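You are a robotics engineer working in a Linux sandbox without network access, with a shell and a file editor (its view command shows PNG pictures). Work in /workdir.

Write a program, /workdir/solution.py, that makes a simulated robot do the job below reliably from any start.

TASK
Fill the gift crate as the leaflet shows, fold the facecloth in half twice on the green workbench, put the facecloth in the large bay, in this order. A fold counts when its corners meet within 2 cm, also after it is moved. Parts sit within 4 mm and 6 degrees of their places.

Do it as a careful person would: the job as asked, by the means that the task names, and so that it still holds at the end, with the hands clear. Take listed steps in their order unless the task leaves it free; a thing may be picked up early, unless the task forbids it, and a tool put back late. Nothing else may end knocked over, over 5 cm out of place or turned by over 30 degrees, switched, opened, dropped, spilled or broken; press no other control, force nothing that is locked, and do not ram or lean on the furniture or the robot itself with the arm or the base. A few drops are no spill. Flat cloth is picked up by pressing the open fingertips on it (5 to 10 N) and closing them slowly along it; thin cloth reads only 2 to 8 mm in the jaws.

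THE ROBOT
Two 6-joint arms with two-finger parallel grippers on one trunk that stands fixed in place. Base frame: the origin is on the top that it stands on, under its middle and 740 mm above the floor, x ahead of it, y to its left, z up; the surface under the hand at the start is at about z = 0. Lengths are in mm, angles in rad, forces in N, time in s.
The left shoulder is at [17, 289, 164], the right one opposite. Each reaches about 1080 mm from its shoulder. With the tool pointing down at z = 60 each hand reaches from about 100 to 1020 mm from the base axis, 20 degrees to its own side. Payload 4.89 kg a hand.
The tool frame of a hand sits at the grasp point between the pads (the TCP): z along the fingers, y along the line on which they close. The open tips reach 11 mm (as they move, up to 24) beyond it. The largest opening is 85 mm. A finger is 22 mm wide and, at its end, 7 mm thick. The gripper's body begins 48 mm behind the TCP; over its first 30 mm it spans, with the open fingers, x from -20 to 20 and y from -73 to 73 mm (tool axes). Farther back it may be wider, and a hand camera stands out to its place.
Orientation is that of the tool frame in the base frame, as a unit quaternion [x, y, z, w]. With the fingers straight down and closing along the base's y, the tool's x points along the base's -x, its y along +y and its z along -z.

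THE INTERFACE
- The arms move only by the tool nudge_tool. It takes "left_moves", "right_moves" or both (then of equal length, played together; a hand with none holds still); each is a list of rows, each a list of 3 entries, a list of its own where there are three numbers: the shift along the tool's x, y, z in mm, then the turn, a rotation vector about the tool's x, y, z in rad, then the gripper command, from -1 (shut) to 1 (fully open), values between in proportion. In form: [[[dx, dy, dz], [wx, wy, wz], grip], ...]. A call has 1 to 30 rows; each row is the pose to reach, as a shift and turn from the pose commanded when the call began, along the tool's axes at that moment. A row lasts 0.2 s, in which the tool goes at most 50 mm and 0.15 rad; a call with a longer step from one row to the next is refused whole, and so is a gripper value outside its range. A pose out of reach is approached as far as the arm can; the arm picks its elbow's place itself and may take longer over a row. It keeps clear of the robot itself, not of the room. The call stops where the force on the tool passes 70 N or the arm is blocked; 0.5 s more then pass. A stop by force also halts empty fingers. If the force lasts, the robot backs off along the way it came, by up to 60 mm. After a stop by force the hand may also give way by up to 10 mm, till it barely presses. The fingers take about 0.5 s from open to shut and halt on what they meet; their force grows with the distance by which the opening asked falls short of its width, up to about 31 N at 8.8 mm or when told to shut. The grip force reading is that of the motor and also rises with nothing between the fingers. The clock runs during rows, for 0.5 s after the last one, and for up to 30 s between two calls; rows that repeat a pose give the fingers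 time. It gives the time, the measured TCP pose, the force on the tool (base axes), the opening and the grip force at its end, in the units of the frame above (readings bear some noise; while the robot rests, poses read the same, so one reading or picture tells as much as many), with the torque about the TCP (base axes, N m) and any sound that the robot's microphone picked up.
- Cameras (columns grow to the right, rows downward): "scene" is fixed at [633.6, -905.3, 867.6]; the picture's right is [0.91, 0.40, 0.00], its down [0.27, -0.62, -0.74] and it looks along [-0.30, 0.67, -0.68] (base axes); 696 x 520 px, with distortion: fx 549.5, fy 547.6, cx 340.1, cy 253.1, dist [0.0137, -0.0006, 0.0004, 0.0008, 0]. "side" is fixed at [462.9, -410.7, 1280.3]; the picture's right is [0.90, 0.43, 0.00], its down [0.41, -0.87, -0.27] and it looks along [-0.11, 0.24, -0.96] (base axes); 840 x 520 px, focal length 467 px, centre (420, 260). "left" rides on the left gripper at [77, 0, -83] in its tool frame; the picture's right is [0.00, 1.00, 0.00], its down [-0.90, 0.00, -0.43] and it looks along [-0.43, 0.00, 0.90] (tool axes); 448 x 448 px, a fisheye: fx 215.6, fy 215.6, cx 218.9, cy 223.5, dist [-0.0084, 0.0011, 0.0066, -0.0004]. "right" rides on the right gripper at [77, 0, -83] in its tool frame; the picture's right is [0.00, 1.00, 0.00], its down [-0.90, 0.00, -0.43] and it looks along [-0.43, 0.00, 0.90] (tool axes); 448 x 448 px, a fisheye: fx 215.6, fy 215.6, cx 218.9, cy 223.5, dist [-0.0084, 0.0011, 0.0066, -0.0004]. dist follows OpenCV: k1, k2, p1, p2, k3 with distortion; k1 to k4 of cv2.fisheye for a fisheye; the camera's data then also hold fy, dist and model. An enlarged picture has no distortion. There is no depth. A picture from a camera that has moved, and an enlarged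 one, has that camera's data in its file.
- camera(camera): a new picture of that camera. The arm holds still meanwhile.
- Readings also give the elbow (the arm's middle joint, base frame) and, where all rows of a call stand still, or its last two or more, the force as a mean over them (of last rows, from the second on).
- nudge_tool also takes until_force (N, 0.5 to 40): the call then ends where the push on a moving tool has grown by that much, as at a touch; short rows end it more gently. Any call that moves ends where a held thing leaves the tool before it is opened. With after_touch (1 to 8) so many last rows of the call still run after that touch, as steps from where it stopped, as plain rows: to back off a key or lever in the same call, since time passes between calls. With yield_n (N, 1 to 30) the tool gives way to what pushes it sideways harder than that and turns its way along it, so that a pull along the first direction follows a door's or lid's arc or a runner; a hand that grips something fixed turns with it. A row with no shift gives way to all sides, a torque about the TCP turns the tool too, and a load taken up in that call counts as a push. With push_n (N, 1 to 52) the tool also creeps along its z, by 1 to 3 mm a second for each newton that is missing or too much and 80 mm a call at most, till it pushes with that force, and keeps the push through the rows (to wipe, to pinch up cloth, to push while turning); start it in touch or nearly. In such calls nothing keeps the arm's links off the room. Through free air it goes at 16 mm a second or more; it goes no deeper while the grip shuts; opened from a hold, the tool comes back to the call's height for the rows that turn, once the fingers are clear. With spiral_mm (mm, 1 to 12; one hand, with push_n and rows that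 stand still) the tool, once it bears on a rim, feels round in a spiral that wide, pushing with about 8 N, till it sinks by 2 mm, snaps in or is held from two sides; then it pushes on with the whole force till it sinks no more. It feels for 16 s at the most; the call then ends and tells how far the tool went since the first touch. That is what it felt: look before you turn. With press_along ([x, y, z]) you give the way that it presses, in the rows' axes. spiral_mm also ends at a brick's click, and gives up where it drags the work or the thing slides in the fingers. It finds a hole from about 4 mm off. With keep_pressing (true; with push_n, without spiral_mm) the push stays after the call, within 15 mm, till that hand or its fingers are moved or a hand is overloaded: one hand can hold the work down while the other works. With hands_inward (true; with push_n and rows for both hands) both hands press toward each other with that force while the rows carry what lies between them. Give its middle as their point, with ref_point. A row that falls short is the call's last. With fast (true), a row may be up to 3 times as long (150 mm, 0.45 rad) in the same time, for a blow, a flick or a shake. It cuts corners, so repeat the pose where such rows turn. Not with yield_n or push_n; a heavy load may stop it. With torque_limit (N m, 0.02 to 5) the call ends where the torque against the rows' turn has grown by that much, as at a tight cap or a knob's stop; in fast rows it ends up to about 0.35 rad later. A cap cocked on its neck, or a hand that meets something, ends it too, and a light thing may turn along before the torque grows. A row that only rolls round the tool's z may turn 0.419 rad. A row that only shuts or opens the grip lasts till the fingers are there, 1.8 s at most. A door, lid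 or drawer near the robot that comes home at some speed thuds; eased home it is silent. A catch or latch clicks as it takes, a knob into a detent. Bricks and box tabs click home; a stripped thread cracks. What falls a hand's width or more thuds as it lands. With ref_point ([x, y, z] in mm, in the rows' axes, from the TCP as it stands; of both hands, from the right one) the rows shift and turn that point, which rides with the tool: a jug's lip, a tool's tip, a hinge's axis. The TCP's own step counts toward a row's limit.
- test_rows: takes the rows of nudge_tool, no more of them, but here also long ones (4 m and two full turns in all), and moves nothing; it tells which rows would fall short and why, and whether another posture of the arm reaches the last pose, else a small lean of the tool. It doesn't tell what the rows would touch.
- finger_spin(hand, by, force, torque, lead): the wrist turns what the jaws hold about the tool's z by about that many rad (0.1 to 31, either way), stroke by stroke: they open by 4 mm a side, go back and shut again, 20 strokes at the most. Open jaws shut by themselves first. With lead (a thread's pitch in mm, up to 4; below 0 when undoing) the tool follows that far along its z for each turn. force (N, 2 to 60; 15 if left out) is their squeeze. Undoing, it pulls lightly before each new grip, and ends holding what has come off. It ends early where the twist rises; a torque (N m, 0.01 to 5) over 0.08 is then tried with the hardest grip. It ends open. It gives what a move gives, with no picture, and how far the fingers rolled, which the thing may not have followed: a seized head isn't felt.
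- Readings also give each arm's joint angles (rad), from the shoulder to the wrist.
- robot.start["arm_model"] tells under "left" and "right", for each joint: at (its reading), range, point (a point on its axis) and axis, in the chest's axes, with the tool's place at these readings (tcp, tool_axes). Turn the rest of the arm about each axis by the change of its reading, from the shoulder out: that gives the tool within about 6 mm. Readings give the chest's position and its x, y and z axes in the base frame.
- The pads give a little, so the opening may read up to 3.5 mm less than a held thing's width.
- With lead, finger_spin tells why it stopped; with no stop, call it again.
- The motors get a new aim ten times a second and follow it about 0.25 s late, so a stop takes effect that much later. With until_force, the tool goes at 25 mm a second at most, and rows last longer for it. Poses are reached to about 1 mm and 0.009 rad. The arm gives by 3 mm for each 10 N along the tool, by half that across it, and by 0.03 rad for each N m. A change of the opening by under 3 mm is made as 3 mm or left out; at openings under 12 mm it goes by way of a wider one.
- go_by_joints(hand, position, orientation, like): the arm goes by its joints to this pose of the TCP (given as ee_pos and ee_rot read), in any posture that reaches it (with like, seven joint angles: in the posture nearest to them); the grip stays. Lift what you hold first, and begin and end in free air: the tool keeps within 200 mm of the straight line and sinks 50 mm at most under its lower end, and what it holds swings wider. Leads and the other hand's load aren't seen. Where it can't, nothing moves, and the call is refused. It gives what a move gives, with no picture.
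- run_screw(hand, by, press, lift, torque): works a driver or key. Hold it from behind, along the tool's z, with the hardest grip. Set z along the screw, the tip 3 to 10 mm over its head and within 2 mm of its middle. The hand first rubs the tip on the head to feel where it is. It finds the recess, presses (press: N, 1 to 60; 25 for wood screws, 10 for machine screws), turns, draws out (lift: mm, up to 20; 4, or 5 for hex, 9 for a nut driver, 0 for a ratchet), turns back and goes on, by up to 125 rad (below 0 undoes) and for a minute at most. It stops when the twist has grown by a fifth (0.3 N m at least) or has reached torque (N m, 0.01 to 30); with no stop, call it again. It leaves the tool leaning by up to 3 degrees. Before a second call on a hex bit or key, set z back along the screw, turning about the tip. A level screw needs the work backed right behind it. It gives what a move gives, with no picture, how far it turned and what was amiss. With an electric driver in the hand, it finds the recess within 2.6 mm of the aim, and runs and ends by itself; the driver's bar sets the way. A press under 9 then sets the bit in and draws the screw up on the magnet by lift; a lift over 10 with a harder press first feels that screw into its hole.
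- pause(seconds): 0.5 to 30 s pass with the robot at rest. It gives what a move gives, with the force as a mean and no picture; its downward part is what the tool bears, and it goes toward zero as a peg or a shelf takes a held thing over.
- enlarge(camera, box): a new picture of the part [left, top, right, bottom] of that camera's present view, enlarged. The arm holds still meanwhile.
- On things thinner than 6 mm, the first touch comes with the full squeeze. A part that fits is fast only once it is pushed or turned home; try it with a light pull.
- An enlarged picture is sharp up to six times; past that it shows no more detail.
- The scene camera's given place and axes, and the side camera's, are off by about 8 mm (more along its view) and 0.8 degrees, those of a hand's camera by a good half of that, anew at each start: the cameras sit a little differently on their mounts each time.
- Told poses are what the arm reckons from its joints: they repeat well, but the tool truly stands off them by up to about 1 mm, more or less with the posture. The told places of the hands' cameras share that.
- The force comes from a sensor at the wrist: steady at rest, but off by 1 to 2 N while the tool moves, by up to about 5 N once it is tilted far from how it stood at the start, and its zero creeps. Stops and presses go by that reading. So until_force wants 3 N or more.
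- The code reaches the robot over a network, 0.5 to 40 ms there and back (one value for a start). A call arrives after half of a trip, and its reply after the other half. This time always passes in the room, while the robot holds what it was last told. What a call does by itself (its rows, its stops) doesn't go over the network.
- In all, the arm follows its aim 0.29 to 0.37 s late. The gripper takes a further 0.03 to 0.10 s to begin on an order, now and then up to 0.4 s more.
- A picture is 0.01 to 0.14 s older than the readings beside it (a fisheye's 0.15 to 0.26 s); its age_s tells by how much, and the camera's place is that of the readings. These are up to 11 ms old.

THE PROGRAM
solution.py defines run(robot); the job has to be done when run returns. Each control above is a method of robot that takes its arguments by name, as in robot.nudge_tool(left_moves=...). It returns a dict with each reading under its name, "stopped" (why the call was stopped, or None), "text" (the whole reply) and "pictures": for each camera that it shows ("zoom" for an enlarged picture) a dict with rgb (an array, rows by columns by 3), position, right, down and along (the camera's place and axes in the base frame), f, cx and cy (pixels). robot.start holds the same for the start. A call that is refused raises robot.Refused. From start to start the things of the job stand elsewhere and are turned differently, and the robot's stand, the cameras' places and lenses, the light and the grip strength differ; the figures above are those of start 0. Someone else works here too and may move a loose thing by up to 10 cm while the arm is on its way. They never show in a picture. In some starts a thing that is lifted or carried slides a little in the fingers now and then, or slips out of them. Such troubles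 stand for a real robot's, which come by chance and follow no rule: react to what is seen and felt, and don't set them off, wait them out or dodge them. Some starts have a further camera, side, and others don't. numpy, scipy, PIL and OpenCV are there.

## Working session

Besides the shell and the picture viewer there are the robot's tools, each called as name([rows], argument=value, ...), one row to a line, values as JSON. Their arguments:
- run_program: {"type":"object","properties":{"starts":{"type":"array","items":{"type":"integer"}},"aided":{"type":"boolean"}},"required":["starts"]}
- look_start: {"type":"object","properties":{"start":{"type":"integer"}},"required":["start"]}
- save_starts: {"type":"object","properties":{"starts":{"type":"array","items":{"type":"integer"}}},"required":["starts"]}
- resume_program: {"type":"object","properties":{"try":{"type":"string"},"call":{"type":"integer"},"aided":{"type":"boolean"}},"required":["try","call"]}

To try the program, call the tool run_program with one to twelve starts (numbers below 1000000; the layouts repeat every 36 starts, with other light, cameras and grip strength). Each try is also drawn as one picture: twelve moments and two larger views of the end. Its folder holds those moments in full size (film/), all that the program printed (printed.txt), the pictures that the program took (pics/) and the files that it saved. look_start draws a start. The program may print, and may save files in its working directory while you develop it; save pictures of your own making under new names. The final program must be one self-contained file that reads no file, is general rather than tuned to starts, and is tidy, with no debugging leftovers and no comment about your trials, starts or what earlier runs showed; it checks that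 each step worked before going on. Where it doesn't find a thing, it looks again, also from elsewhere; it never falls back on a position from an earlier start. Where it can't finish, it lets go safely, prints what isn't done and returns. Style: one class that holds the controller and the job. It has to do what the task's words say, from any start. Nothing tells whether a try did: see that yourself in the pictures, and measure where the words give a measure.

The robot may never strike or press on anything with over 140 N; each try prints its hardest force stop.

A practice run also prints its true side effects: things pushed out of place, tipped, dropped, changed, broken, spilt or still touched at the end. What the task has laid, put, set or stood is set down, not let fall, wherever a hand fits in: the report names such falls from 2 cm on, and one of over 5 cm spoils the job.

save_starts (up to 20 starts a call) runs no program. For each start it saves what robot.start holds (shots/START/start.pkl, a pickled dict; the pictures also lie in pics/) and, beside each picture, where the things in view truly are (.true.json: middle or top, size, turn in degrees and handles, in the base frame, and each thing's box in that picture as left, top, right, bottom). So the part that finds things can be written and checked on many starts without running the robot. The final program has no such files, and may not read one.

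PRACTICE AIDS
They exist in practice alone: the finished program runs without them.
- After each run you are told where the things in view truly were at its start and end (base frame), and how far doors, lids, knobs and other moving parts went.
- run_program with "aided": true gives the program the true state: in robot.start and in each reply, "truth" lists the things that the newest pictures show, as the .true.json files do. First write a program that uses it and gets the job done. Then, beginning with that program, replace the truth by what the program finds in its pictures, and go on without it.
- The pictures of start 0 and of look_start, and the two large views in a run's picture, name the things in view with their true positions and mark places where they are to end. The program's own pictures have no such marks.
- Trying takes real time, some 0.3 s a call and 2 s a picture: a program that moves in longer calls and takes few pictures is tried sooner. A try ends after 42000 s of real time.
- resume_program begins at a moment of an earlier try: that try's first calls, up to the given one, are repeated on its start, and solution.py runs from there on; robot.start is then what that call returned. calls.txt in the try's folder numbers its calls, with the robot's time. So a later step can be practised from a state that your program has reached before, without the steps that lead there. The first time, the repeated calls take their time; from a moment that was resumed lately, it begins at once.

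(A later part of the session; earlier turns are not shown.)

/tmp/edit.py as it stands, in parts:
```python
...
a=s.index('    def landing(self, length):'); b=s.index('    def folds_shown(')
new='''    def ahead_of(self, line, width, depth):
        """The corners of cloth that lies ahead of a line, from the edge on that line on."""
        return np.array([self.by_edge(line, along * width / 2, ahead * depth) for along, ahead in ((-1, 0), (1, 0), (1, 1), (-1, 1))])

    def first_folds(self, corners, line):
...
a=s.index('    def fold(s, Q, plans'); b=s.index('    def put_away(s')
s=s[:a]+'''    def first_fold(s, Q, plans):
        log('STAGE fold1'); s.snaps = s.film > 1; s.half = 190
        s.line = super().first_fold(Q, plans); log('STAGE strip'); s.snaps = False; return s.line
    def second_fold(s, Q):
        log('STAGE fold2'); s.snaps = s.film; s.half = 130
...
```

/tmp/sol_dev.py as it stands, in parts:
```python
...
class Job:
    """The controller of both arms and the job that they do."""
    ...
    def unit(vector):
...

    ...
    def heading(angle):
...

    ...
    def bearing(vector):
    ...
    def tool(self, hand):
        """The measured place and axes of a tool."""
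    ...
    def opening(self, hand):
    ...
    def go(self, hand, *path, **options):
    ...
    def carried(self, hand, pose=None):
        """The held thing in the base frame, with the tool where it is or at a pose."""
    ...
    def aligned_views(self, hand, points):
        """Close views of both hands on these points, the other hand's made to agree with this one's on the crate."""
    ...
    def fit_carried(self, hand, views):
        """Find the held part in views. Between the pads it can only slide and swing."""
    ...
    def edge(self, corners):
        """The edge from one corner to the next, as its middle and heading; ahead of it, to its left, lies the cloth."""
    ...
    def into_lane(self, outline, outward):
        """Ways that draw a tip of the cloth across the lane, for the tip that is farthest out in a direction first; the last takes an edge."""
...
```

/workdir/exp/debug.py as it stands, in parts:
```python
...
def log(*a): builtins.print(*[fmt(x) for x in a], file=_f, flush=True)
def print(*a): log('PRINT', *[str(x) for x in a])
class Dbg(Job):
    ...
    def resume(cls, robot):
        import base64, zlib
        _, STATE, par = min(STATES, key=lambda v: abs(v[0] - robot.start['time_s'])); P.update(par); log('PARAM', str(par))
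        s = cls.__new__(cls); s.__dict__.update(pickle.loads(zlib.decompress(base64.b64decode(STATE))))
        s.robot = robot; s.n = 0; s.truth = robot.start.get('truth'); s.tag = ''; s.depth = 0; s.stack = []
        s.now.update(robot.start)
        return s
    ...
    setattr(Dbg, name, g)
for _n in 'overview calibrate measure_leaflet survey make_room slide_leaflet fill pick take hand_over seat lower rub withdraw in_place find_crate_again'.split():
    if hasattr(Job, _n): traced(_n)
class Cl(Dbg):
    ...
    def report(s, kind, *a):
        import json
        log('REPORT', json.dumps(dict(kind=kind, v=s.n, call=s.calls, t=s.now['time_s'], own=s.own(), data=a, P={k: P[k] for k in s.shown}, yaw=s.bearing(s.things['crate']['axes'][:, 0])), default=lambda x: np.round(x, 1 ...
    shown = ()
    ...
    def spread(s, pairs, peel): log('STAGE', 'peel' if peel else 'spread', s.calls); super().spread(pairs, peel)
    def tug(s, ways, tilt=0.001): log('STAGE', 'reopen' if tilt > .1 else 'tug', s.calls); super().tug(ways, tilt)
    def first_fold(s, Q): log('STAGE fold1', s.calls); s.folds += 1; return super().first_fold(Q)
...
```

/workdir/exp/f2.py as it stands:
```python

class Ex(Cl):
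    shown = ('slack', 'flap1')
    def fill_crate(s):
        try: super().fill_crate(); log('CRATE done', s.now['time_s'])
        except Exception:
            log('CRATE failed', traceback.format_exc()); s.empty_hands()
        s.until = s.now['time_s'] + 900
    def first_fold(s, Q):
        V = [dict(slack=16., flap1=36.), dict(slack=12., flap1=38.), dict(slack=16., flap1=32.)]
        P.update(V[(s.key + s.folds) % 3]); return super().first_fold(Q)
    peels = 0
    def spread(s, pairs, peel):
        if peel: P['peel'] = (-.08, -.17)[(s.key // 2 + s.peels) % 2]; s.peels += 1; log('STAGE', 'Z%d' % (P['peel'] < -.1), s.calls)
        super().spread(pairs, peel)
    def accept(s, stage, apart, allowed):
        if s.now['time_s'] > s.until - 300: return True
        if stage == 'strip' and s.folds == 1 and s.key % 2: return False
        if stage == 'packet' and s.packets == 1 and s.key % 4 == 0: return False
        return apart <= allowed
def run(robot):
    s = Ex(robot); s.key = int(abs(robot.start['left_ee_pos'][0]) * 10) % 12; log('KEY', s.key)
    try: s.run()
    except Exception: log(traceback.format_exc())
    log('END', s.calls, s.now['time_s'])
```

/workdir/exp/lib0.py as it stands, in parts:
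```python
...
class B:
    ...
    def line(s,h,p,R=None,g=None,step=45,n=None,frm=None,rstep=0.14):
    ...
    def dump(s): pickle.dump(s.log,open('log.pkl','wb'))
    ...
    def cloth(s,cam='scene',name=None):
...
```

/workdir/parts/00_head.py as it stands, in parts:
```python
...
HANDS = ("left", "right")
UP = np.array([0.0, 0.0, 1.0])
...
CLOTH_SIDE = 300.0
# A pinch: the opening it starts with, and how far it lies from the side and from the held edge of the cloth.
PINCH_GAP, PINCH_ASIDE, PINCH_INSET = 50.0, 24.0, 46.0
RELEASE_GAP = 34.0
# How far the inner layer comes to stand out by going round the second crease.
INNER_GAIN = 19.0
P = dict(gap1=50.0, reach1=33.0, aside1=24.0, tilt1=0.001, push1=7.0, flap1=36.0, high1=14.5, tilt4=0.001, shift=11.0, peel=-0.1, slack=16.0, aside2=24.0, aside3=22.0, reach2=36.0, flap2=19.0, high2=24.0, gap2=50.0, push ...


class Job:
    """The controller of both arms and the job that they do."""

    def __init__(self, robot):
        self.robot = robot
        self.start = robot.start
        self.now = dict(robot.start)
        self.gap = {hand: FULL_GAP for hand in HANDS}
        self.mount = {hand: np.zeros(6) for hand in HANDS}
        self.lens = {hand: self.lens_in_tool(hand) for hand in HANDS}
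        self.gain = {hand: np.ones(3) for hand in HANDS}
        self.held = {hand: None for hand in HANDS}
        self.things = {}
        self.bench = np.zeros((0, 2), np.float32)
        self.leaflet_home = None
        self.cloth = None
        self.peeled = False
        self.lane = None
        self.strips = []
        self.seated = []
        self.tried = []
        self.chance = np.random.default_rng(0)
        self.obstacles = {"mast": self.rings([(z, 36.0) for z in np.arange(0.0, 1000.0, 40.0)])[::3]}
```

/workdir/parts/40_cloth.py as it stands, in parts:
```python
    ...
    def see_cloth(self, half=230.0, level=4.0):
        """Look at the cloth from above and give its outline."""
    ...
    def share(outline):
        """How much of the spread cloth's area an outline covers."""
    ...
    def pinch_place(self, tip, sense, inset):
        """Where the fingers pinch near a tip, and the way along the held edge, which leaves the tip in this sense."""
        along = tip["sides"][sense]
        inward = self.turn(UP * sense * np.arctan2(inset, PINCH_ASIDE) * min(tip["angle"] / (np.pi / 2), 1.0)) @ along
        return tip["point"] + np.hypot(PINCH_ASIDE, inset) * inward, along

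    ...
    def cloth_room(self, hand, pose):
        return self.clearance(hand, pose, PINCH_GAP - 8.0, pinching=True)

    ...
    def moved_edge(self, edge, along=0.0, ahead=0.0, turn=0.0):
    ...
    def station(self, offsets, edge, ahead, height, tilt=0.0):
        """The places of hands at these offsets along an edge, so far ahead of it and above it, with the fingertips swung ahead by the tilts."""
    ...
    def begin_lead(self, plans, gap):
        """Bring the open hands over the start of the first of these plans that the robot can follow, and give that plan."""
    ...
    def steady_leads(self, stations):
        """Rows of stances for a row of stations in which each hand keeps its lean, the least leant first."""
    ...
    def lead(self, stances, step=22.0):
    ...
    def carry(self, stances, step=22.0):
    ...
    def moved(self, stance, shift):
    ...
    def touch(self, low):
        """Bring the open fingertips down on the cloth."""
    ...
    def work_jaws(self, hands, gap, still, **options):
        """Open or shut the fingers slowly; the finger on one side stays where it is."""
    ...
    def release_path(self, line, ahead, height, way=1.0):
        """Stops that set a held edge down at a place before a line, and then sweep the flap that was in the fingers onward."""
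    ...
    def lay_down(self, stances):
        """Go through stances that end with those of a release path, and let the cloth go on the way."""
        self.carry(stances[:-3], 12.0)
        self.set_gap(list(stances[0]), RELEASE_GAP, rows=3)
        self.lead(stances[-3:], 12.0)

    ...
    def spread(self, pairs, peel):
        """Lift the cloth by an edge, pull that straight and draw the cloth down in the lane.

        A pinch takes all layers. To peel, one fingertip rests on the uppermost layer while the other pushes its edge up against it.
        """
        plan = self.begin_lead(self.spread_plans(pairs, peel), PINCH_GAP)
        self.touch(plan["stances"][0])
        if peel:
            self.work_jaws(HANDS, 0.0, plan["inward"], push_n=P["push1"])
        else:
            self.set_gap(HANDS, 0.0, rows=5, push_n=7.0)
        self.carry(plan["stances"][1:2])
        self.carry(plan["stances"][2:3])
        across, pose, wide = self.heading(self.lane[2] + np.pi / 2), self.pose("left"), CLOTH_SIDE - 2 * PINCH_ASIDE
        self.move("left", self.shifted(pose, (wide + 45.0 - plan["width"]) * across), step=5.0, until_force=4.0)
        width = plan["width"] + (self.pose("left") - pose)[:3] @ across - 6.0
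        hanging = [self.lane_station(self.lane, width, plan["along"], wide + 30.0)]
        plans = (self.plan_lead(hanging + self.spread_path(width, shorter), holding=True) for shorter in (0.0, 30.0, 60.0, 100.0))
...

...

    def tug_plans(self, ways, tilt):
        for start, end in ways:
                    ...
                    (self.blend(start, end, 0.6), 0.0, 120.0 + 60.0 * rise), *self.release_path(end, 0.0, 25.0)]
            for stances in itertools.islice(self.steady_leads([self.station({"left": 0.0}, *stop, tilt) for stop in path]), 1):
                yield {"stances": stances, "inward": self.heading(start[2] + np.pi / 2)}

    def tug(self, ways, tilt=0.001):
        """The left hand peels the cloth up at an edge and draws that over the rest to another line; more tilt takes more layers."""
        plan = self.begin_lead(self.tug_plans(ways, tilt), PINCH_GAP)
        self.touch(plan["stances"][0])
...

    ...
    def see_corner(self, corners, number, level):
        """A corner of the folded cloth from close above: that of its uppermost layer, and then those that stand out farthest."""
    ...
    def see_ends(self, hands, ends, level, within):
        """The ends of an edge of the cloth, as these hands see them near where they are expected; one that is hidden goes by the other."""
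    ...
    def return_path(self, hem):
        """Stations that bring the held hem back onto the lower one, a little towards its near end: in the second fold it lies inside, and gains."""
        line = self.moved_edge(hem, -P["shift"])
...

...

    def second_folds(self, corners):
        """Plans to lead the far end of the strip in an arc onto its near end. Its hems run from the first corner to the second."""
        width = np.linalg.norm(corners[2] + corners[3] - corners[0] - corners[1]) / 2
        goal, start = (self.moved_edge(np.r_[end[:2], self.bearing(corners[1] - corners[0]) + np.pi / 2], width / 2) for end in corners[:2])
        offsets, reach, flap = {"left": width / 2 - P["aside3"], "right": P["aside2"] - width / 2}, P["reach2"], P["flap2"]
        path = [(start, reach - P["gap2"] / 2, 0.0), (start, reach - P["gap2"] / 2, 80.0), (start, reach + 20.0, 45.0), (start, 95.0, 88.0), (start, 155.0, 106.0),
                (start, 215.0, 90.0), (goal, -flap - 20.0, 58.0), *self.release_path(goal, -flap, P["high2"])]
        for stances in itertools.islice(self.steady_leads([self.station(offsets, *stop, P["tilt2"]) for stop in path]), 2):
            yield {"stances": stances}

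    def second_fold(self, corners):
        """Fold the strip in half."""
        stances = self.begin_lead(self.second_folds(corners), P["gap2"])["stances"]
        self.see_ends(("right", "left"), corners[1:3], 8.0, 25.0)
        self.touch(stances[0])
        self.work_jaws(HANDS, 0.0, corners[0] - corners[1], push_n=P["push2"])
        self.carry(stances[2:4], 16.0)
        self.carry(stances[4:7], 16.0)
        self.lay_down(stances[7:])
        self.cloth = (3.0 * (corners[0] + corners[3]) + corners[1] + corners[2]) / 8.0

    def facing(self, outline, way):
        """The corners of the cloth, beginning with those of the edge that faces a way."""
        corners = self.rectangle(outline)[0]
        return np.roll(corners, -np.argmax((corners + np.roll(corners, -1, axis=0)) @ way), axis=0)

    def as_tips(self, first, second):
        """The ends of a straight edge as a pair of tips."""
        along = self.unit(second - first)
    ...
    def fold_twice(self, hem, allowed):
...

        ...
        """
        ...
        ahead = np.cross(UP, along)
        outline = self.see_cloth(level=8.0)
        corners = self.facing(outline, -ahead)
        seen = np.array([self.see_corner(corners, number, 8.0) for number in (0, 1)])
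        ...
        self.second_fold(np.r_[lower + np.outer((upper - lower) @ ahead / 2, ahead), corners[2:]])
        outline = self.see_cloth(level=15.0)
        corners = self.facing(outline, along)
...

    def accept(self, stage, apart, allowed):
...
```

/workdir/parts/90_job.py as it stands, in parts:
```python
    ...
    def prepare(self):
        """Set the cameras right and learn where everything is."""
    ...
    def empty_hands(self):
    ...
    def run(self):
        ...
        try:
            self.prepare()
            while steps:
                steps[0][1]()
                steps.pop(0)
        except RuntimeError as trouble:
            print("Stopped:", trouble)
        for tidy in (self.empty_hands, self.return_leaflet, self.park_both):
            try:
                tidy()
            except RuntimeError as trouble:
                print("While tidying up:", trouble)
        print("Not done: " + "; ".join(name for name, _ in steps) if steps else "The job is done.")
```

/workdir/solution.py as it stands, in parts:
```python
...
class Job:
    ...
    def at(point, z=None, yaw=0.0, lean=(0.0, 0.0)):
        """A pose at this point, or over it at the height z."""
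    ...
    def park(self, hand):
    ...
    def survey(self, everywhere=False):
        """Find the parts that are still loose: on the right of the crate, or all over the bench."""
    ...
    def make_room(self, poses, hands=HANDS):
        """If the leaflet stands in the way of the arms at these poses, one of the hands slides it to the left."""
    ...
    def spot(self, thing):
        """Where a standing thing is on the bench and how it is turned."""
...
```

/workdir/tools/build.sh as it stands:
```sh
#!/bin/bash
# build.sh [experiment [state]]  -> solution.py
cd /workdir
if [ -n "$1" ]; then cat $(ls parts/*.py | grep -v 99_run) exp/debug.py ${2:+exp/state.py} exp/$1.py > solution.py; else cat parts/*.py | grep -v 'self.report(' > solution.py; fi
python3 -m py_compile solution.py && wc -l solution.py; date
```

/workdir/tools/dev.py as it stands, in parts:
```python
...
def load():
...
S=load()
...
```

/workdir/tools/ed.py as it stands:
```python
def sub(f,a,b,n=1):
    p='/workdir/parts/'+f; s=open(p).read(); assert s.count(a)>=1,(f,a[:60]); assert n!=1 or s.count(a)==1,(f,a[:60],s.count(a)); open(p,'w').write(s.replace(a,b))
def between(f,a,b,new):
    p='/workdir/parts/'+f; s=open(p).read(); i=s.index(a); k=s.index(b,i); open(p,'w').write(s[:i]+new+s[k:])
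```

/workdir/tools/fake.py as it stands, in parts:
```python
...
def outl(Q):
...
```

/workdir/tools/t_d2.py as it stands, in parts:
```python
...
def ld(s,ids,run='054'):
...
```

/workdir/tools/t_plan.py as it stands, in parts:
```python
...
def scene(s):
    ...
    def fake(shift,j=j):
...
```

```bash
cd /workdir/tools; python3 - <<'E'
from ed import *
import re
between('00_head.py','# A pinch: the opening','\n\nclass Job','''# A pinch: the opening it starts with, and how far it lies from the side and from the held edge of the cloth.
PINCH_GAP, PINCH_ASIDE, PINCH_INSET = 50.0, 24.0, 46.0
PINCH_FORCE = 7.0
RELEASE_GAP = 34.0
# How far from the edge the inner fingertip rests to take up a hem, the end of the strip and the twice folded cloth.
HEM_REACH, STRIP_REACH, PACKET_REACH = 33.0, 36.0, 62.0
# The tilt that lowers the outer fingertip to the bench beside several layers.
LAYERS_TILT = 0.25
# How far the hem and the end of the strip come to lie beyond the fingers that let them go.
HEM_FLAP, STRIP_FLAP = 32.0, 26.0
# In the second fold the upper hem lies inside and gains, so it is laid a little slack and towards its near end.
HEM_SLACK, HEM_SHIFT = 12.0, 10.0
# The least opening of fingers that hold two layers.
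TWO_LAYERS = 5.6
''')
p='/workdir/parts/40_cloth.py'; s=open(p).read()
for k,v in dict(gap1='PINCH_GAP',gap2='PINCH_GAP',reach1='HEM_REACH',aside1='PINCH_ASIDE',aside2='PINCH_ASIDE',aside3='22.0',push1='PINCH_FORCE',push2='PINCH_FORCE',flap1='HEM_FLAP',high1='14.5',shift='HEM_SHIFT',peel='-0.08',slack='HEM_SLACK',
   reach2='STRIP_REACH',flap2='STRIP_FLAP',high2='24.0',tilt2='LAYERS_TILT',tilt3='LAYERS_TILT',reach3='PACKET_REACH',gap3='78.0',push3='16.0').items(): s=s.replace('P["%s"]'%k,v)
s=s.replace('push_n=7.0','push_n=PINCH_FORCE')
open(p,'w').write(s); print(re.findall(r'\bP\[.*?\]',s))
sub('40_cloth.py','''"""Stations that bring the held hem back onto the lower one, a little towards its near end: in the second fold it lies inside, and gains."""''','''"""Stations that bring the held hem back onto the lower one."""''')
between('40_cloth.py','    def second_folds(','    def facing(','''    def second_folds(self, corners):
        """Plans to lead the far end of the strip in an arc onto its near end. Its hems run from the first corner to the second."""
        width = np.linalg.norm(corners[2] + corners[3] - corners[0] - corners[1]) / 2
        goal, start = (self.moved_edge(np.r_[end[:2], self.bearing(corners[1] - corners[0]) + np.pi / 2], width / 2) for end in corners[:2])
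        offsets, reach = {"left": width / 2 - PINCH_ASIDE + 2.0, "right": PINCH_ASIDE - width / 2}, STRIP_REACH - PINCH_GAP / 2
        path = [(start, reach, 0.0), (start, reach, 80.0), (start, STRIP_REACH + 20.0, 45.0), (start, 95.0, 88.0), (start, 155.0, 106.0),
                (start, 215.0, 90.0), (goal, -STRIP_FLAP - 20.0, 58.0), *self.release_path(goal, -STRIP_FLAP, 24.0)]
        for stances in itertools.islice(self.steady_leads([self.station(offsets, *stop, LAYERS_TILT) for stop in path]), 2):
            yield {"stances": stances, "start": start}

    def second_fold(self, corners):
        """Fold the strip in half. If the hand at the hems has got only one of them, the end is laid back, which gives False."""
        plan, inward = self.begin_lead(self.second_folds(corners), PINCH_GAP), self.unit(corners[0] - corners[1])
        stances = plan["stances"]
        self.see_ends(("right", "left"), corners[1:3], 8.0, 25.0)
        self.touch(stances[0])
        self.work_jaws(HANDS, 0.0, inward, push_n=PINCH_FORCE)
        self.lead(stances[2:4], 16.0)
        if self.opening("right") < TWO_LAYERS or self.opening("left") < 1.0:
            back = self.release_path(plan["start"], PINCH_GAP / 2 - 2.0, 15.0, -1.0)
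            self.lay_down([stances[2]] + [self.moved(stances[0], ahead * inward + height * UP) for _, ahead, height in back], held=False)
            return False
        self.carry(stances[4:7], 16.0)
        self.lay_down(stances[7:])
        self.cloth = (3.0 * (corners[0] + corners[3]) + corners[1] + corners[2]) / 8.0
        return True

''')
sub('40_cloth.py',', held=False)',')')
sub('40_cloth.py','''        self.carry(stances[:-3], 12.0)
''','''        self.lead(stances[:-3], 12.0)
''')
between('40_cloth.py','''        outline = self.see_cloth(level=8.0)
        corners = self.facing(outline, -ahead)''','''        outline = self.see_cloth(level=15.0)''','''        for last in (False, False, False, True):
            outline = self.see_cloth(level=8.0)
            corners = self.facing(outline, -ahead)
            seen = np.array([self.see_corner(corners, number, 8.0) for number in (0, 1)])
            upper = seen[:, 0]
            apart = max(np.linalg.norm(upper - lower + np.outer([0.0, HEM_SHIFT + HEM_SLACK / 2], along), axis=1))
            strayed = max(cdist(points, [points[0], end]).min(axis=1).max() for points, end in zip(seen, lower))
            self.report("strip", lower, upper, apart, strayed)
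            if last or self.share(outline) < 0.465 or not self.accept("strip", max(apart, 1.5 * strayed), allowed):
                self.spread([self.as_tips(*upper)], peel=True)
                return None
            if self.second_fold(np.r_[lower + np.outer((upper - lower) @ ahead / 2, ahead), corners[2:]]):
                break
''')
E
grep -n "tilt=0.001\|0.001\|tug(" ../parts/40_cloth.py; grep -n "78.0" ../parts/40_cloth.py
```

```text
[]
402:    def tug(self, ways, tilt=0.001):
620:            self.tug(self.into_lane(outline, -along - ahead))
643:                    self.tug(self.into_lane(outline, self.heading(2.4 * attempt * (not on_crate) - np.pi / 2)))
273:        spots = [np.array([self.base("right")[0] + 178.0, self.leaflet_home[1] - aside, 0.0]) for aside in (110.0, 180.0, 50.0, 240.0)]
658:        entry, open_place = self.moved_edge(wall, 0.0, 65.0), self.moved_edge(start, 0.0, -78.0 / 2)
668:        stances = self.begin_lead(self.put_away_plans(corners), 78.0)["stances"]
```

```bash
cd /workdir/tools; python3 - <<'E'
from ed import *
sub('00_head.py','RELEASE_GAP = 34.0\n','PACKET_GAP, RELEASE_GAP = 78.0, 34.0\n')
sub('40_cloth.py','-78.0 / 2)','-PACKET_GAP / 2)')
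sub('40_cloth.py','(corners), 78.0)','(corners), PACKET_GAP)')
sub('40_cloth.py','def tug_plans(self, ways, tilt):','def tug_plans(self, ways):')
sub('40_cloth.py','self.station({"left": 0.0}, *stop, tilt)','self.station({"left": 0.0}, *stop)')
sub('40_cloth.py','def tug(self, ways, tilt=0.001):','def tug(self, ways):')
sub('40_cloth.py',' to another line; more tilt takes more layers."""',' to another line."""')
sub('40_cloth.py','self.tug_plans(ways, tilt)','self.tug_plans(ways)')
s=open('/workdir/exp/debug.py').read()
s=s.replace("def tug(s, ways, tilt=0.001): log('STAGE', 'reopen' if tilt > .1 else 'tug', s.calls); super().tug(ways, tilt)","def tug(s, ways): log('STAGE', 'tug', s.calls); super().tug(ways)")
s=s.replace("P={k: P[k] for k in s.shown}","P={k: globals()[k] for k in s.shown}").replace("P.update(par)","globals().update(par)")
s=s.replace("'overview calibrate measure_leaflet survey make_room slide_leaflet fill pick take","'overview calibrate measure_leaflet survey add_parts back_out set_down make_room slide_leaflet fill pick lift take")
open('/workdir/exp/debug.py','w').write(s)
open('/workdir/exp/f3.py','w').write('''
class Ex(Cl):
    shown = ('HEM_SLACK', 'STRIP_FLAP')
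    bays = 0
    def fill_crate(s):
        try: super().fill_crate(); log('CRATE done', s.now['time_s'])
        except Exception:
            log('CRATE failed', traceback.format_exc()); s.empty_hands()
        s.until = s.now['time_s'] + 1100
    def second_fold(s, Q):
        globals()['TWO_LAYERS'] = 99. if s.packets == 0 and s.key % 2 == 0 else 5.6
        r = super().second_fold(Q)
        if not r: log('STAGE back', s.calls)
        return r
    def accept(s, stage, apart, allowed):
        if stage == 'bay':
            s.bays += 1
            if s.bays == 1 and s.key % 4 == 1: return False
        return apart <= allowed
def run(robot):
    s = Ex(robot); s.key = int(abs(robot.start['left_ee_pos'][0]) * 10) % 12; log('KEY', s.key)
    try: s.run()
    except Exception: log(traceback.format_exc())
    log('END', s.calls, s.now['time_s'])
''')
between('90_job.py','''        try:
            self.prepare()''','''        print("Not done''','''        try:
            self.prepare()
            while steps:
                steps[0][1]()
                steps.pop(0)
        except Exception as trouble:
            print("Stopped:", trouble)
        for tidy in (self.empty_hands, self.return_leaflet, self.park_both):
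            try:
                tidy()
            except Exception as trouble:
                print("While tidying up:", trouble)
''')
E
cat t_c.py; cat t_s.py; sed -n 1,200p fake2.py | head -90
```

```text
# offline crate-phase dry run: leaflet slide, calibration poses, pick rooms, seat ways, watcher, hand-over
from fake import *
for s in map(int, sys.argv[1:]):
    j = scene(s); o = ['%2d' % s]; t0 = time.time()
    if 'leaflet' not in j.things: j.note('leaflet', j.thing('leaflet', j.things['crate']['place'] + [-325, -55, 0], j.turn([0, 0, -0.12])))
    j.note_leaflet(j.spot(j.things['leaflet']) - [6, 0, 0]); loose = {n: j.things[n] for n in j.loose()}
    for n in loose: j.note(n, None)
    j.robot = Fake(j); j.now = dict(j.robot.st); L = j.things['leaflet']; j.leaflet_home = j.spot(L)
    j.measure_leaflet = lambda h: o.append('slid %s %s' % (h[0], (j.spot(j.things['leaflet']) - j.leaflet_home)[:2].round()))
    j.look = lambda *a: None; pk = j.park; np_ = [0]
    def park(h): np_[0] += not j.parked(h); pk(h)
    j.park = park
    try:
        if s % 36 == 6: p = j.home('right'); j.robot.st['right_ee_pos'] = list(p[:3]); j.now = dict(j.robot.st)
        j.travel('left', j.over('left', (490, 60), 540., 0., .3))
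        reaches = ([-97.0, 100.0, 60.0], [20.0, 0.0, 190.0], [100.0, -250.0, 30.0], [60.0, -400.0, 30.0])
        j.make_room([("right", j.at(j.things["crate"]["place"] + r)) for r in reaches], ["left"]); j.park('left')
        n = 0; side = -1
        for x, y, z, yaw in ((-30.0, 150.0, 470.0, 0.2), (70.0, -110.0, 430.0, -1.4), (20.0, 0.0, 270.0, -2.9), (10.0, 30.0, 260.0, -1.5), (0.0, 0.0, 265.0, 0.1), (10.0, 40.0, 330.0, 1.2)):
            n += len(j.look_from('right', [j.things["crate"]["place"] + [x + out, side * y, z + rise] for rise in (0.0, 50.0) for out in (0.0, 50.0)], j.rim(), 25., [side * yaw, side * yaw * .8]))
        o.append('cal %d' % n)
        for k, t in loose.items(): j.note(k, t)
        j.make_room_to_pick(j.loose())
        for step in S.STEPS:
            kind = step[0]
            if not j.loose(kind): o.append('%s?' % kind); j.seated.append(step); j.note('crate', j.things['crate']); continue
            plans = {n: j.plan_pick(n) for n in j.loose(kind)}; n = max(plans, key=lambda n: plans[n]['merit']); p = plans[n]; h = p['hand']; T = j.things[n]
            if p['room'] < 4: o.append('%s room %.0f' % (kind, p['room']))
            j.travel(h, j.backed(p['pose'], 85.), gap=p['gap']); j.note(n, None)
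            j.held[h] = dict(j.thing(kind, -p['axes'].T @ p['place'], p['axes'].T), width=p['width']); j.gap[h] = p['width']; j.move(h, j.shifted(p['pose'], S.UP * 110))
            if j.plan_seating(h, step) is None:
                q = j.plan_hand_over(h); k = j.other(h); j.park(k); j.travel(h, q['giving']); tp = j.grip_pose(k, j.carried(h), q); j.travel(k, j.backed(tp, 110.), gap=q['gap']); j.move(k, tp)
                o.append('ho %s z%.0f' % (kind, tp[2])); j.held[k] = dict(j.thing(kind, -q['axes'].T @ q['place'], q['axes'].T), width=q['width']); j.held[h] = None; j.gap[k] = q['width']
                j.move(h, j.backed(j.pose(h), 90.)); j.park(h); h = k
            way = j.plan_seating(h, step)
            if way is None: o.append('NOSEAT ' + kind)
            else: j.travel(h, j.seating_pose(h, step, way, 100.)); j.post_watcher(h, step, way)
            if kind == 'short' and np.linalg.norm(p['pose'][3:5]) > .3: o.append('swung')
            j.held[h] = None; j.seated.append(step); j.note('crate', j.things['crate'])
    except (RuntimeError, KeyError) as e: o.append('FAIL %s %s %s' % (e, [(f.name, f.line[-70:]) for f in traceback.extract_tb(e.__traceback__)[:-1]], [j.pose(h).round(1) for h in S.HANDS]))
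    print(*o, 'parks %d' % np_[0], '%.0fs' % (time.time() - t0), sep=' | ', flush=True)
from fake import *
import itertools
for s in map(int, sys.argv[1:]):
    j = cloth_scene(s); j.robot = Fake(j); j.now = dict(j.robot.st); L = j.things['leaflet']; o = ['%2d' % s]; t0 = time.time(); j.report = lambda *a: None
    j.measure_leaflet = lambda h: o.append('slid by ' + h)
    try:
        for h in S.HANDS: p = j.home(h); j.robot.st[h + '_ee_pos'] = list(p[:3]); j.robot.st[h + '_ee_rot'] = [0, 1, 0, 0]
        j.now = dict(j.robot.st)
        j.leaflet_home = j.spot(L); j.make_room_to_fold(); o += [(j.things['leaflet']['place'] - L['place'])[:2].round(), 'lane', j.lane.round(1), round(j.bench_free(j.lane, 300)), [round(j.bench_free(x, 150)) for x in j.strips], 'sp', [int(bool(j.plan_lead([j.lane_station(j.lane, 252, 0, 282)] + j.spread_path(252, k)))) for k in (0, 60)]]
        j.see_ends = lambda h, e, *a: e
        if len(sys.argv) < 9 or True:
            j.park('right'); lower = j.first_fold(j.free_hem(outl(j.ahead_of(j.lane, 296, 250)+ 0))) if j.free_hem(outl(j.ahead_of(j.lane, 296, 296))) is None else j.first_fold(j.free_hem(outl(j.ahead_of(j.lane, 296, 296)))); o.append('f1')
            j.park('right'); e = j.edge(lower); Q = j.ahead_of(e, 300, 143)
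            o.append('unfold %d' % any(j.spread_plans([j.as_tips(*lower)], 8.0, -.1)))
            j.second_fold(Q); j.park('right'); C = np.roll(j.ahead_of(j.moved_edge(e, -77), 146, 143), -1, 0)
            tail = j.edge(C[2:]); o.append('reopen %s' % [int(any(j.tug_plans([(j.moved_edge(tail, a), j.moved_edge(tail, a, 280.))], .12))) for a in (0, -25, 25)])
            cr = j.things['crate']; bay = outl(j.ahead_of(np.r_[j.placed(cr, [27, -75, 0])[:2], j.bearing(cr['axes'][:, 0])], 146, 146)); o.append('out of bay %s' % any(j.tug_plans(j.into_lane(bay, j.heading(1.)), .001)))
            j.put_away(C); o.append('away')
            j.return_leaflet(); o.append('back')
    except RuntimeError as e: o.append('FAIL %s' % e)
    print(*o, '%.0fs' % (time.time() - t0), flush=True)
from fake import *
import itertools
s = int(sys.argv[1]); j = cloth_scene(s); j.robot = Fake(j); j.now = dict(j.robot.st); j.report = lambda *a: None
t0 = time.time(); j.lane = j.choose_lane(); j.strips = list(itertools.islice(j.strip_lines(), 3)); print(j.lane, j.strips, time.time() - t0)
j.see_ends = lambda h, e, *a: e; j.close_corner = lambda c, n, l: c[n]
heap = outl(j.ahead_of(j.moved_edge(j.lane, 0, 60, .3), 170, 150)); j.spread(heap); print('spread', time.time() - t0)
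o = outl(j.ahead_of(j.lane, 296, 296)); lower = j.first_fold(j.free_hem(o)); print('f1', time.time() - t0)
e = j.edge(lower); line = j.second_fold(j.ahead_of(j.moved_edge(e, -5), 311, 143), lower); print('f2', time.time() - t0)
o = outl(j.ahead_of(line, 146, 146)); j.put_away(j.facing(o, j.heading(line[2] + np.pi / 2))); j.tug(o, -j.heading(line[2] + np.pi / 2)); print('away', j.now['time_s'], time.time() - t0)
```

```bash
cd /workdir/tools; python3 - <<'E'
s=open('t_s.py').read()
s=s.replace("[j.as_tips(*lower)], 8.0, -.1)","[j.as_tips(*lower)], True)").replace("j.into_lane(bay, j.heading(1.)), .001)","j.into_lane(bay, j.heading(-1.57)))")
s=s.replace("tail = j.edge(C[2:]); o.append('reopen %s' % [int(any(j.tug_plans([(j.moved_edge(tail, a), j.moved_edge(tail, a, 280.))], .12))) for a in (0, -25, 25)])","o.append('reopen %s' % any(j.tug_plans(j.into_lane(outl(C), -j.heading(e[2]) - j.heading(e[2] + 1.57)))))")
s=s.replace("j.second_fold(Q);","S.TWO_LAYERS = 99; o.append(j.second_fold(Q)); S.TWO_LAYERS = 0; o.append(j.second_fold(Q));")
open('t_s.py','w').write(s)
s=open('/workdir/exp/debug.py').read()
s=s.replace("def print(*a): log('PRINT', *[str(x) for x in a])","def print(*a): log('PRINT', *[str(x) for x in a], *([traceback.format_exc()] if a[0].startswith(('Stopped', 'While')) else []))")
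open('/workdir/exp/debug.py','w').write(s)
E
(python3 t_c.py 20 35 25 27 9 > /tmp/c.log 2>&1 &) ; python3 t_s.py 2 10 24 2>&1 | cut -c1-300; sleep 45; cut -c1-250 /tmp/c.log
```

```text
 2 slid by left [  49. -110.] lane [400. 184.   0.] 63 [54, 57, 49, 58] sp [1, 1] f1 unfold 1 False True reopen True out of bay True away slid by left back 96s
10 slid by left [  11. -110.] lane [440. 191.   0.] 63 [53, 45, 60, 52] sp [1, 1] f1 unfold 1 False True reopen True out of bay True away slid by left back 92s
24 [0. 0.] lane [440.  215.   -0.2] 56 [53, 53, 52, 49] sp [1, 1] f1 unfold 1 False True reopen True out of bay True away back 58s
20 | slid l [  0. 100.] | cal 6 | ho pink z200 | parks 5 | 8s
35 | slid l [ 0. 60.] | cal 5 | ho orange z200 | parks 5 | 24s
25 | slid l [  0. 120.] | cal 6 | parks 3 | 7s
27 | slid l [ 0. 40.] | cal 5 | parks 2 | 8s
 9 | slid l [ 0. 60.] | cal 5 | long room -2 | ho long z200 | parks 4 | 10s
```

```bash
cd /workdir/tools; cat > t_d6.py <<'E'
from t_d2 import *
import re,time
# replay fit_carried on the logged views
for run,s,ns in (('054',20,(23,27,56)),('054',37,(35,43,47,51,118,122)),('053',35,(22,34,138)),('053',17,(38,)),('054',61,(66,)),('054',2,(44,48,60)),('053',7,(22,36)),('054',21,(86,179)),('054',10,(22,))):
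    for n in ns:
        j,V=ld(s,(n-3,n-2,n-1,n),run); h=V[0]['camera']; it=iter(V); j.look=lambda *a: dict(next(it)); j.things['crate']=V[0]['things']['crate']
        t0=j.carried(h); W=j.aligned_views(h,j.corners(t0)); ok=j.fit_carried(h,W); t=j.carried(h)
        T=min((np.array(x['centre']) for x in (V[-1]['truth']['things'] if isinstance(V[-1]['truth'],dict) else V[-1]['truth']) if t['kind'] in x['name']),key=lambda c:np.linalg.norm(c-t0['place']))
        print(s,n,t['kind'],ok,'before',(t0['place']-T).round(),'after',(t['place']-T).round())
E
python3 t_d6.py
```

```text
20 23 long True before [-1. -0. -8.] after [-1.  2. -0.]
20 27 long False before [  0. -51. -19.] after [  0. -51. -19.]
20 56 long False before [0. 1. 0.] after [0. 1. 0.]
37 35 long True before [ 3. -2. -0.] after [-9.  1.  2.]
37 43 long True before [-1.  4.  0.] after [-1.  3. -0.]
37 47 long True before [ -0. -13.  -0.] after [-2.  3. -0.]
37 51 long True before [-1.  2. -0.] after [-1.  2.  0.]
37 118 short False before [-1. -0. 10.] after [-1. -0. 10.]
37 122 short True before [14. -0. -5.] after [-1.  2. -3.]
35 22 long True before [-0.  2. -4.] after [-0. -2. -4.]
35 34 long False before [-0.  1.  2.] after [-0.  1.  2.]
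35 138 orange True before [-0. -0.  1.] after [ 1. -3.  6.]
17 38 long True before [ 0.  0. 16.] after [1. 1. 2.]
61 66 long True before [1. 2. 3.] after [1. 4. 5.]
2 44 long True before [-0. -0.  1.] after [-0. -1.  1.]
2 48 long True before [-2. -9.  1.] after [-0. -1.  1.]
2 60 long True before [-0. -0. -5.] after [  1.   1. -11.]
7 22 long True before [-1.  0.  7.] after [-1. -1.  1.]
7 36 short True before [-5. -0. 16.] after [-2.  0.  1.]
21 86 short True before [-1.  0.  7.] after [ 2.  3. -2.]
21 179 pink True before [-0.  0. -7.] after [-2.  2. -0.]
10 22 long True before [-0. -0. -8.] after [-1.  1.  0.]
```

```bash
cd /workdir/tools; grep -n '"tool"\]\|tool=\|"gap"\]' ../parts/2*.py ../parts/3*.py | grep -v "plan\[\|grip\[" | cut -c1-170; cat > t_d7.py <<'E'
from t_d2 import *
import re,time,os
# replay all fit_carried calls, without and with the holding gripper as an occluder
R=[]
for run in sorted(glob.glob('/workdir/runs/054_start*'))[int(sys.argv[1])::2]:
    s=int(run.split('start')[1])
    for l in open(run+'/log.txt'):
        m=re.search(r'carried v(\d+)',l)
        if not m: continue
        n=int(m.group(1)); j,V=ld(s,(n-3,n-2,n-1,n),run.split('/')[3][:3])
        if 'hand_over' in V[-1]['tag']: continue
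        h=V[0]['camera']; it=iter(V); j.look=lambda *a: dict(next(it)); j.things['crate']=V[0]['things']['crate']
        t0=j.carried(h); held=dict(j.held[h])
        try: W=j.aligned_views(h,j.corners(t0))
        except Exception: continue
        T=min((np.array(x['centre']) for x in (V[-1]['truth']['things'] if isinstance(V[-1]['truth'],dict) else V[-1]['truth']) if t0['kind'] in x['name']),key=lambda c:np.linalg.norm(c-t0['place']))
        r=[s,n,t0['kind']]
        vis=j.visible
        for mode in (0,1):
            j.held[h]=dict(held); sup=[0]; nc=S.Job.note_carried
            j.note_carried=lambda hh,t:(sup.__setitem__(0,t['support']),nc(j,hh,t))
            if mode: j.visible=lambda v,p: vis(v,p)&(vis(dict(v,tool=j.tool(h),gap=j.opening(h)),p) if v['camera']!=h else True)
            j.fit_carried(h,W); r+=[sup[0],j.carried(h)['place']-T]
        R.append(r)
pickle.dump(R,open('/tmp/fc%s.pkl'%sys.argv[1],'wb'))
E
(python3 t_d7.py 0 &  python3 t_d7.py 1; wait); python3 - <<'E'
import pickle,numpy as np
R=pickle.load(open('/tmp/fc0.pkl','rb'))+pickle.load(open('/tmp/fc1.pkl','rb'))
for k in ('long','short','b'):
    Q=[r for r in R if r[2]==k or k=='b' and r[2] not in('long','short')]
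    for o in (3,5):
        ok=[r for r in Q if r[o]>0]; E=np.abs([r[o+1] for r in ok])
        print(k,len(Q),'fail',len(Q)-len(ok),'sup',np.percentile([r[o] for r in ok],[5,50]).round(2),'err50',np.median(E,0).round(1),'95',np.percentile(E,95,axis=0).round(1),'max',E.max(0).round())
E
```

```text
../parts/20_camera.py:64:        view["tool"], view["gap"] = self.tool(hand), self.opening(hand)
../parts/20_camera.py:70:                    axes=axes @ self.lens[hand][1], tool=(place, axes), gap=self.gap[hand])
../parts/25_fit.py:81:        place, axes = view["tool"]
../parts/25_fit.py:83:        for middle, half in self.hand_boxes(view["gap"]):
../parts/35_parts.py:276:                        tool=(shift + swing @ views[1]["tool"][0], swing @ views[1]["tool"][1]))
long 52 fail 3 sup [0.37 0.57] err50 [0.5 1.2 0.8] 95 [2.2 4.2 4.1] max [ 3.  5. 11.]
long 52 fail 0 sup [0.51 0.73] err50 [0.6 1.2 1.1] 95 [ 2.3 12.7  3.6] max [ 3. 99.  9.]
short 79 fail 1 sup [0.4  0.57] err50 [0.7 1.2 0.6] 95 [2.7 2.9 2.3] max [4. 4. 4.]
short 79 fail 0 sup [0.38 0.64] err50 [0.8 1.2 0.6] 95 [2.6 2.9 2.6] max [5. 4. 4.]
b 48 fail 0 sup [0.48 0.63] err50 [0.8 1.3 0.7] 95 [2.3 2.3 1.4] max [3. 3. 2.]
b 48 fail 0 sup [0.55 0.72] err50 [0.8 1.3 0.5] 95 [2.4 2.2 1.4] max [3. 2. 2.]
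```

```bash
cd /workdir; tools/build.sh f3; python3 -m pyflakes solution.py 2>/dev/null | head; cd tools; cat > t_d8.py <<'E'
from t_d2 import *
from fake import Fake as FR
# survey dry run: can the arms get to all survey places?
import fake
for s in (20,25,9,2,27):
    j=fake.scene(s); j.robot=FR(j); j.now=dict(j.robot.st); j.leaflet_home=j.spot(j.things['leaflet']); j.measure_leaflet=lambda h:None
    reaches = ([-97.0, 100.0, 60.0], [20.0, 0.0, 190.0], [100.0, -250.0, 30.0], [60.0, -400.0, 30.0])
    j.make_room([("right", j.at(j.things["crate"]["place"] + r)) for r in reaches], ["left"]); j.park('left')
    got=[]; j.look=lambda h,*a:(got.append((h[0],(j.tool(h)[0]+j.tool(h)[1]@j.lens[h][0]).round().astype(int).tolist())),None)[1]
    j.widen_bench=lambda v:None; j.add_parts=lambda v:got.append(len(v)); j.fit=lambda t,*a:dict(t,support=1.); j.missing=lambda:[1]
    j.survey(); print(s,got)
E
python3 t_d8.py
```

```text
2473 solution.py
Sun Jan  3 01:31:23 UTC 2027
20 [('r', [365, -455, 522]), ('r', [531, -303, 557]), ('r', [564, -507, 542]), 3, ('r', [527, -573, 360]), ('r', [694, -405, 409]), ('r', [487, -121, 402]), 3, ('r', [452, -159, 521]), ('l', [545, -19, 546]), ('l', [455, 69, 560]), 3, ('l', [419, 371, 546]), ('l', [558, 200, 525]), 2]
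25 [('r', [365, -443, 522]), ('r', [591, -291, 557]), ('r', [564, -495, 542]), 3, ('r', [527, -561, 360]), ('r', [694, -393, 409]), ('r', [487, -109, 402]), 3, ('r', [452, -147, 521]), ('l', [545, -7, 546]), ('l', [455, 81, 560]), 3, ('l', [419, 383, 546]), ('l', [558, 212, 525]), 2]
9 [('r', [365, -397, 522]), ('r', [591, -245, 557]), ('r', [564, -449, 542]), 3, ('r', [527, -515, 360]), ('r', [694, -347, 409]), ('r', [487, -63, 402]), 3, ('r', [452, -101, 521]), ('l', [545, 39, 546]), ('l', [455, 127, 560]), 3, ('l', [419, 349, 546]), ('l', [558, 258, 525]), 2]
2 [('r', [365, -430, 522]), ('r', [591, -278, 557]), ('r', [564, -482, 542]), 3, ('r', [527, -548, 360]), ('r', [694, -380, 409]), ('r', [487, -96, 402]), 3, ('r', [452, -134, 521]), ('l', [545, 6, 546]), ('l', [455, 94, 560]), 3, ('l', [419, 396, 546]), ('l', [558, 225, 525]), 2]
27 [('r', [365, -391, 522]), ('r', [591, -239, 557]), ('r', [564, -443, 542]), 3, ('r', [527, -509, 360]), ('r', [694, -341, 409]), ('r', [487, -57, 402]), 3, ('r', [452, -95, 521]), ('l', [545, 45, 546]), ('l', [455, 133, 560]), 3, ('l', [419, 435, 546]), ('l', [618, 264, 525]), 2]
```

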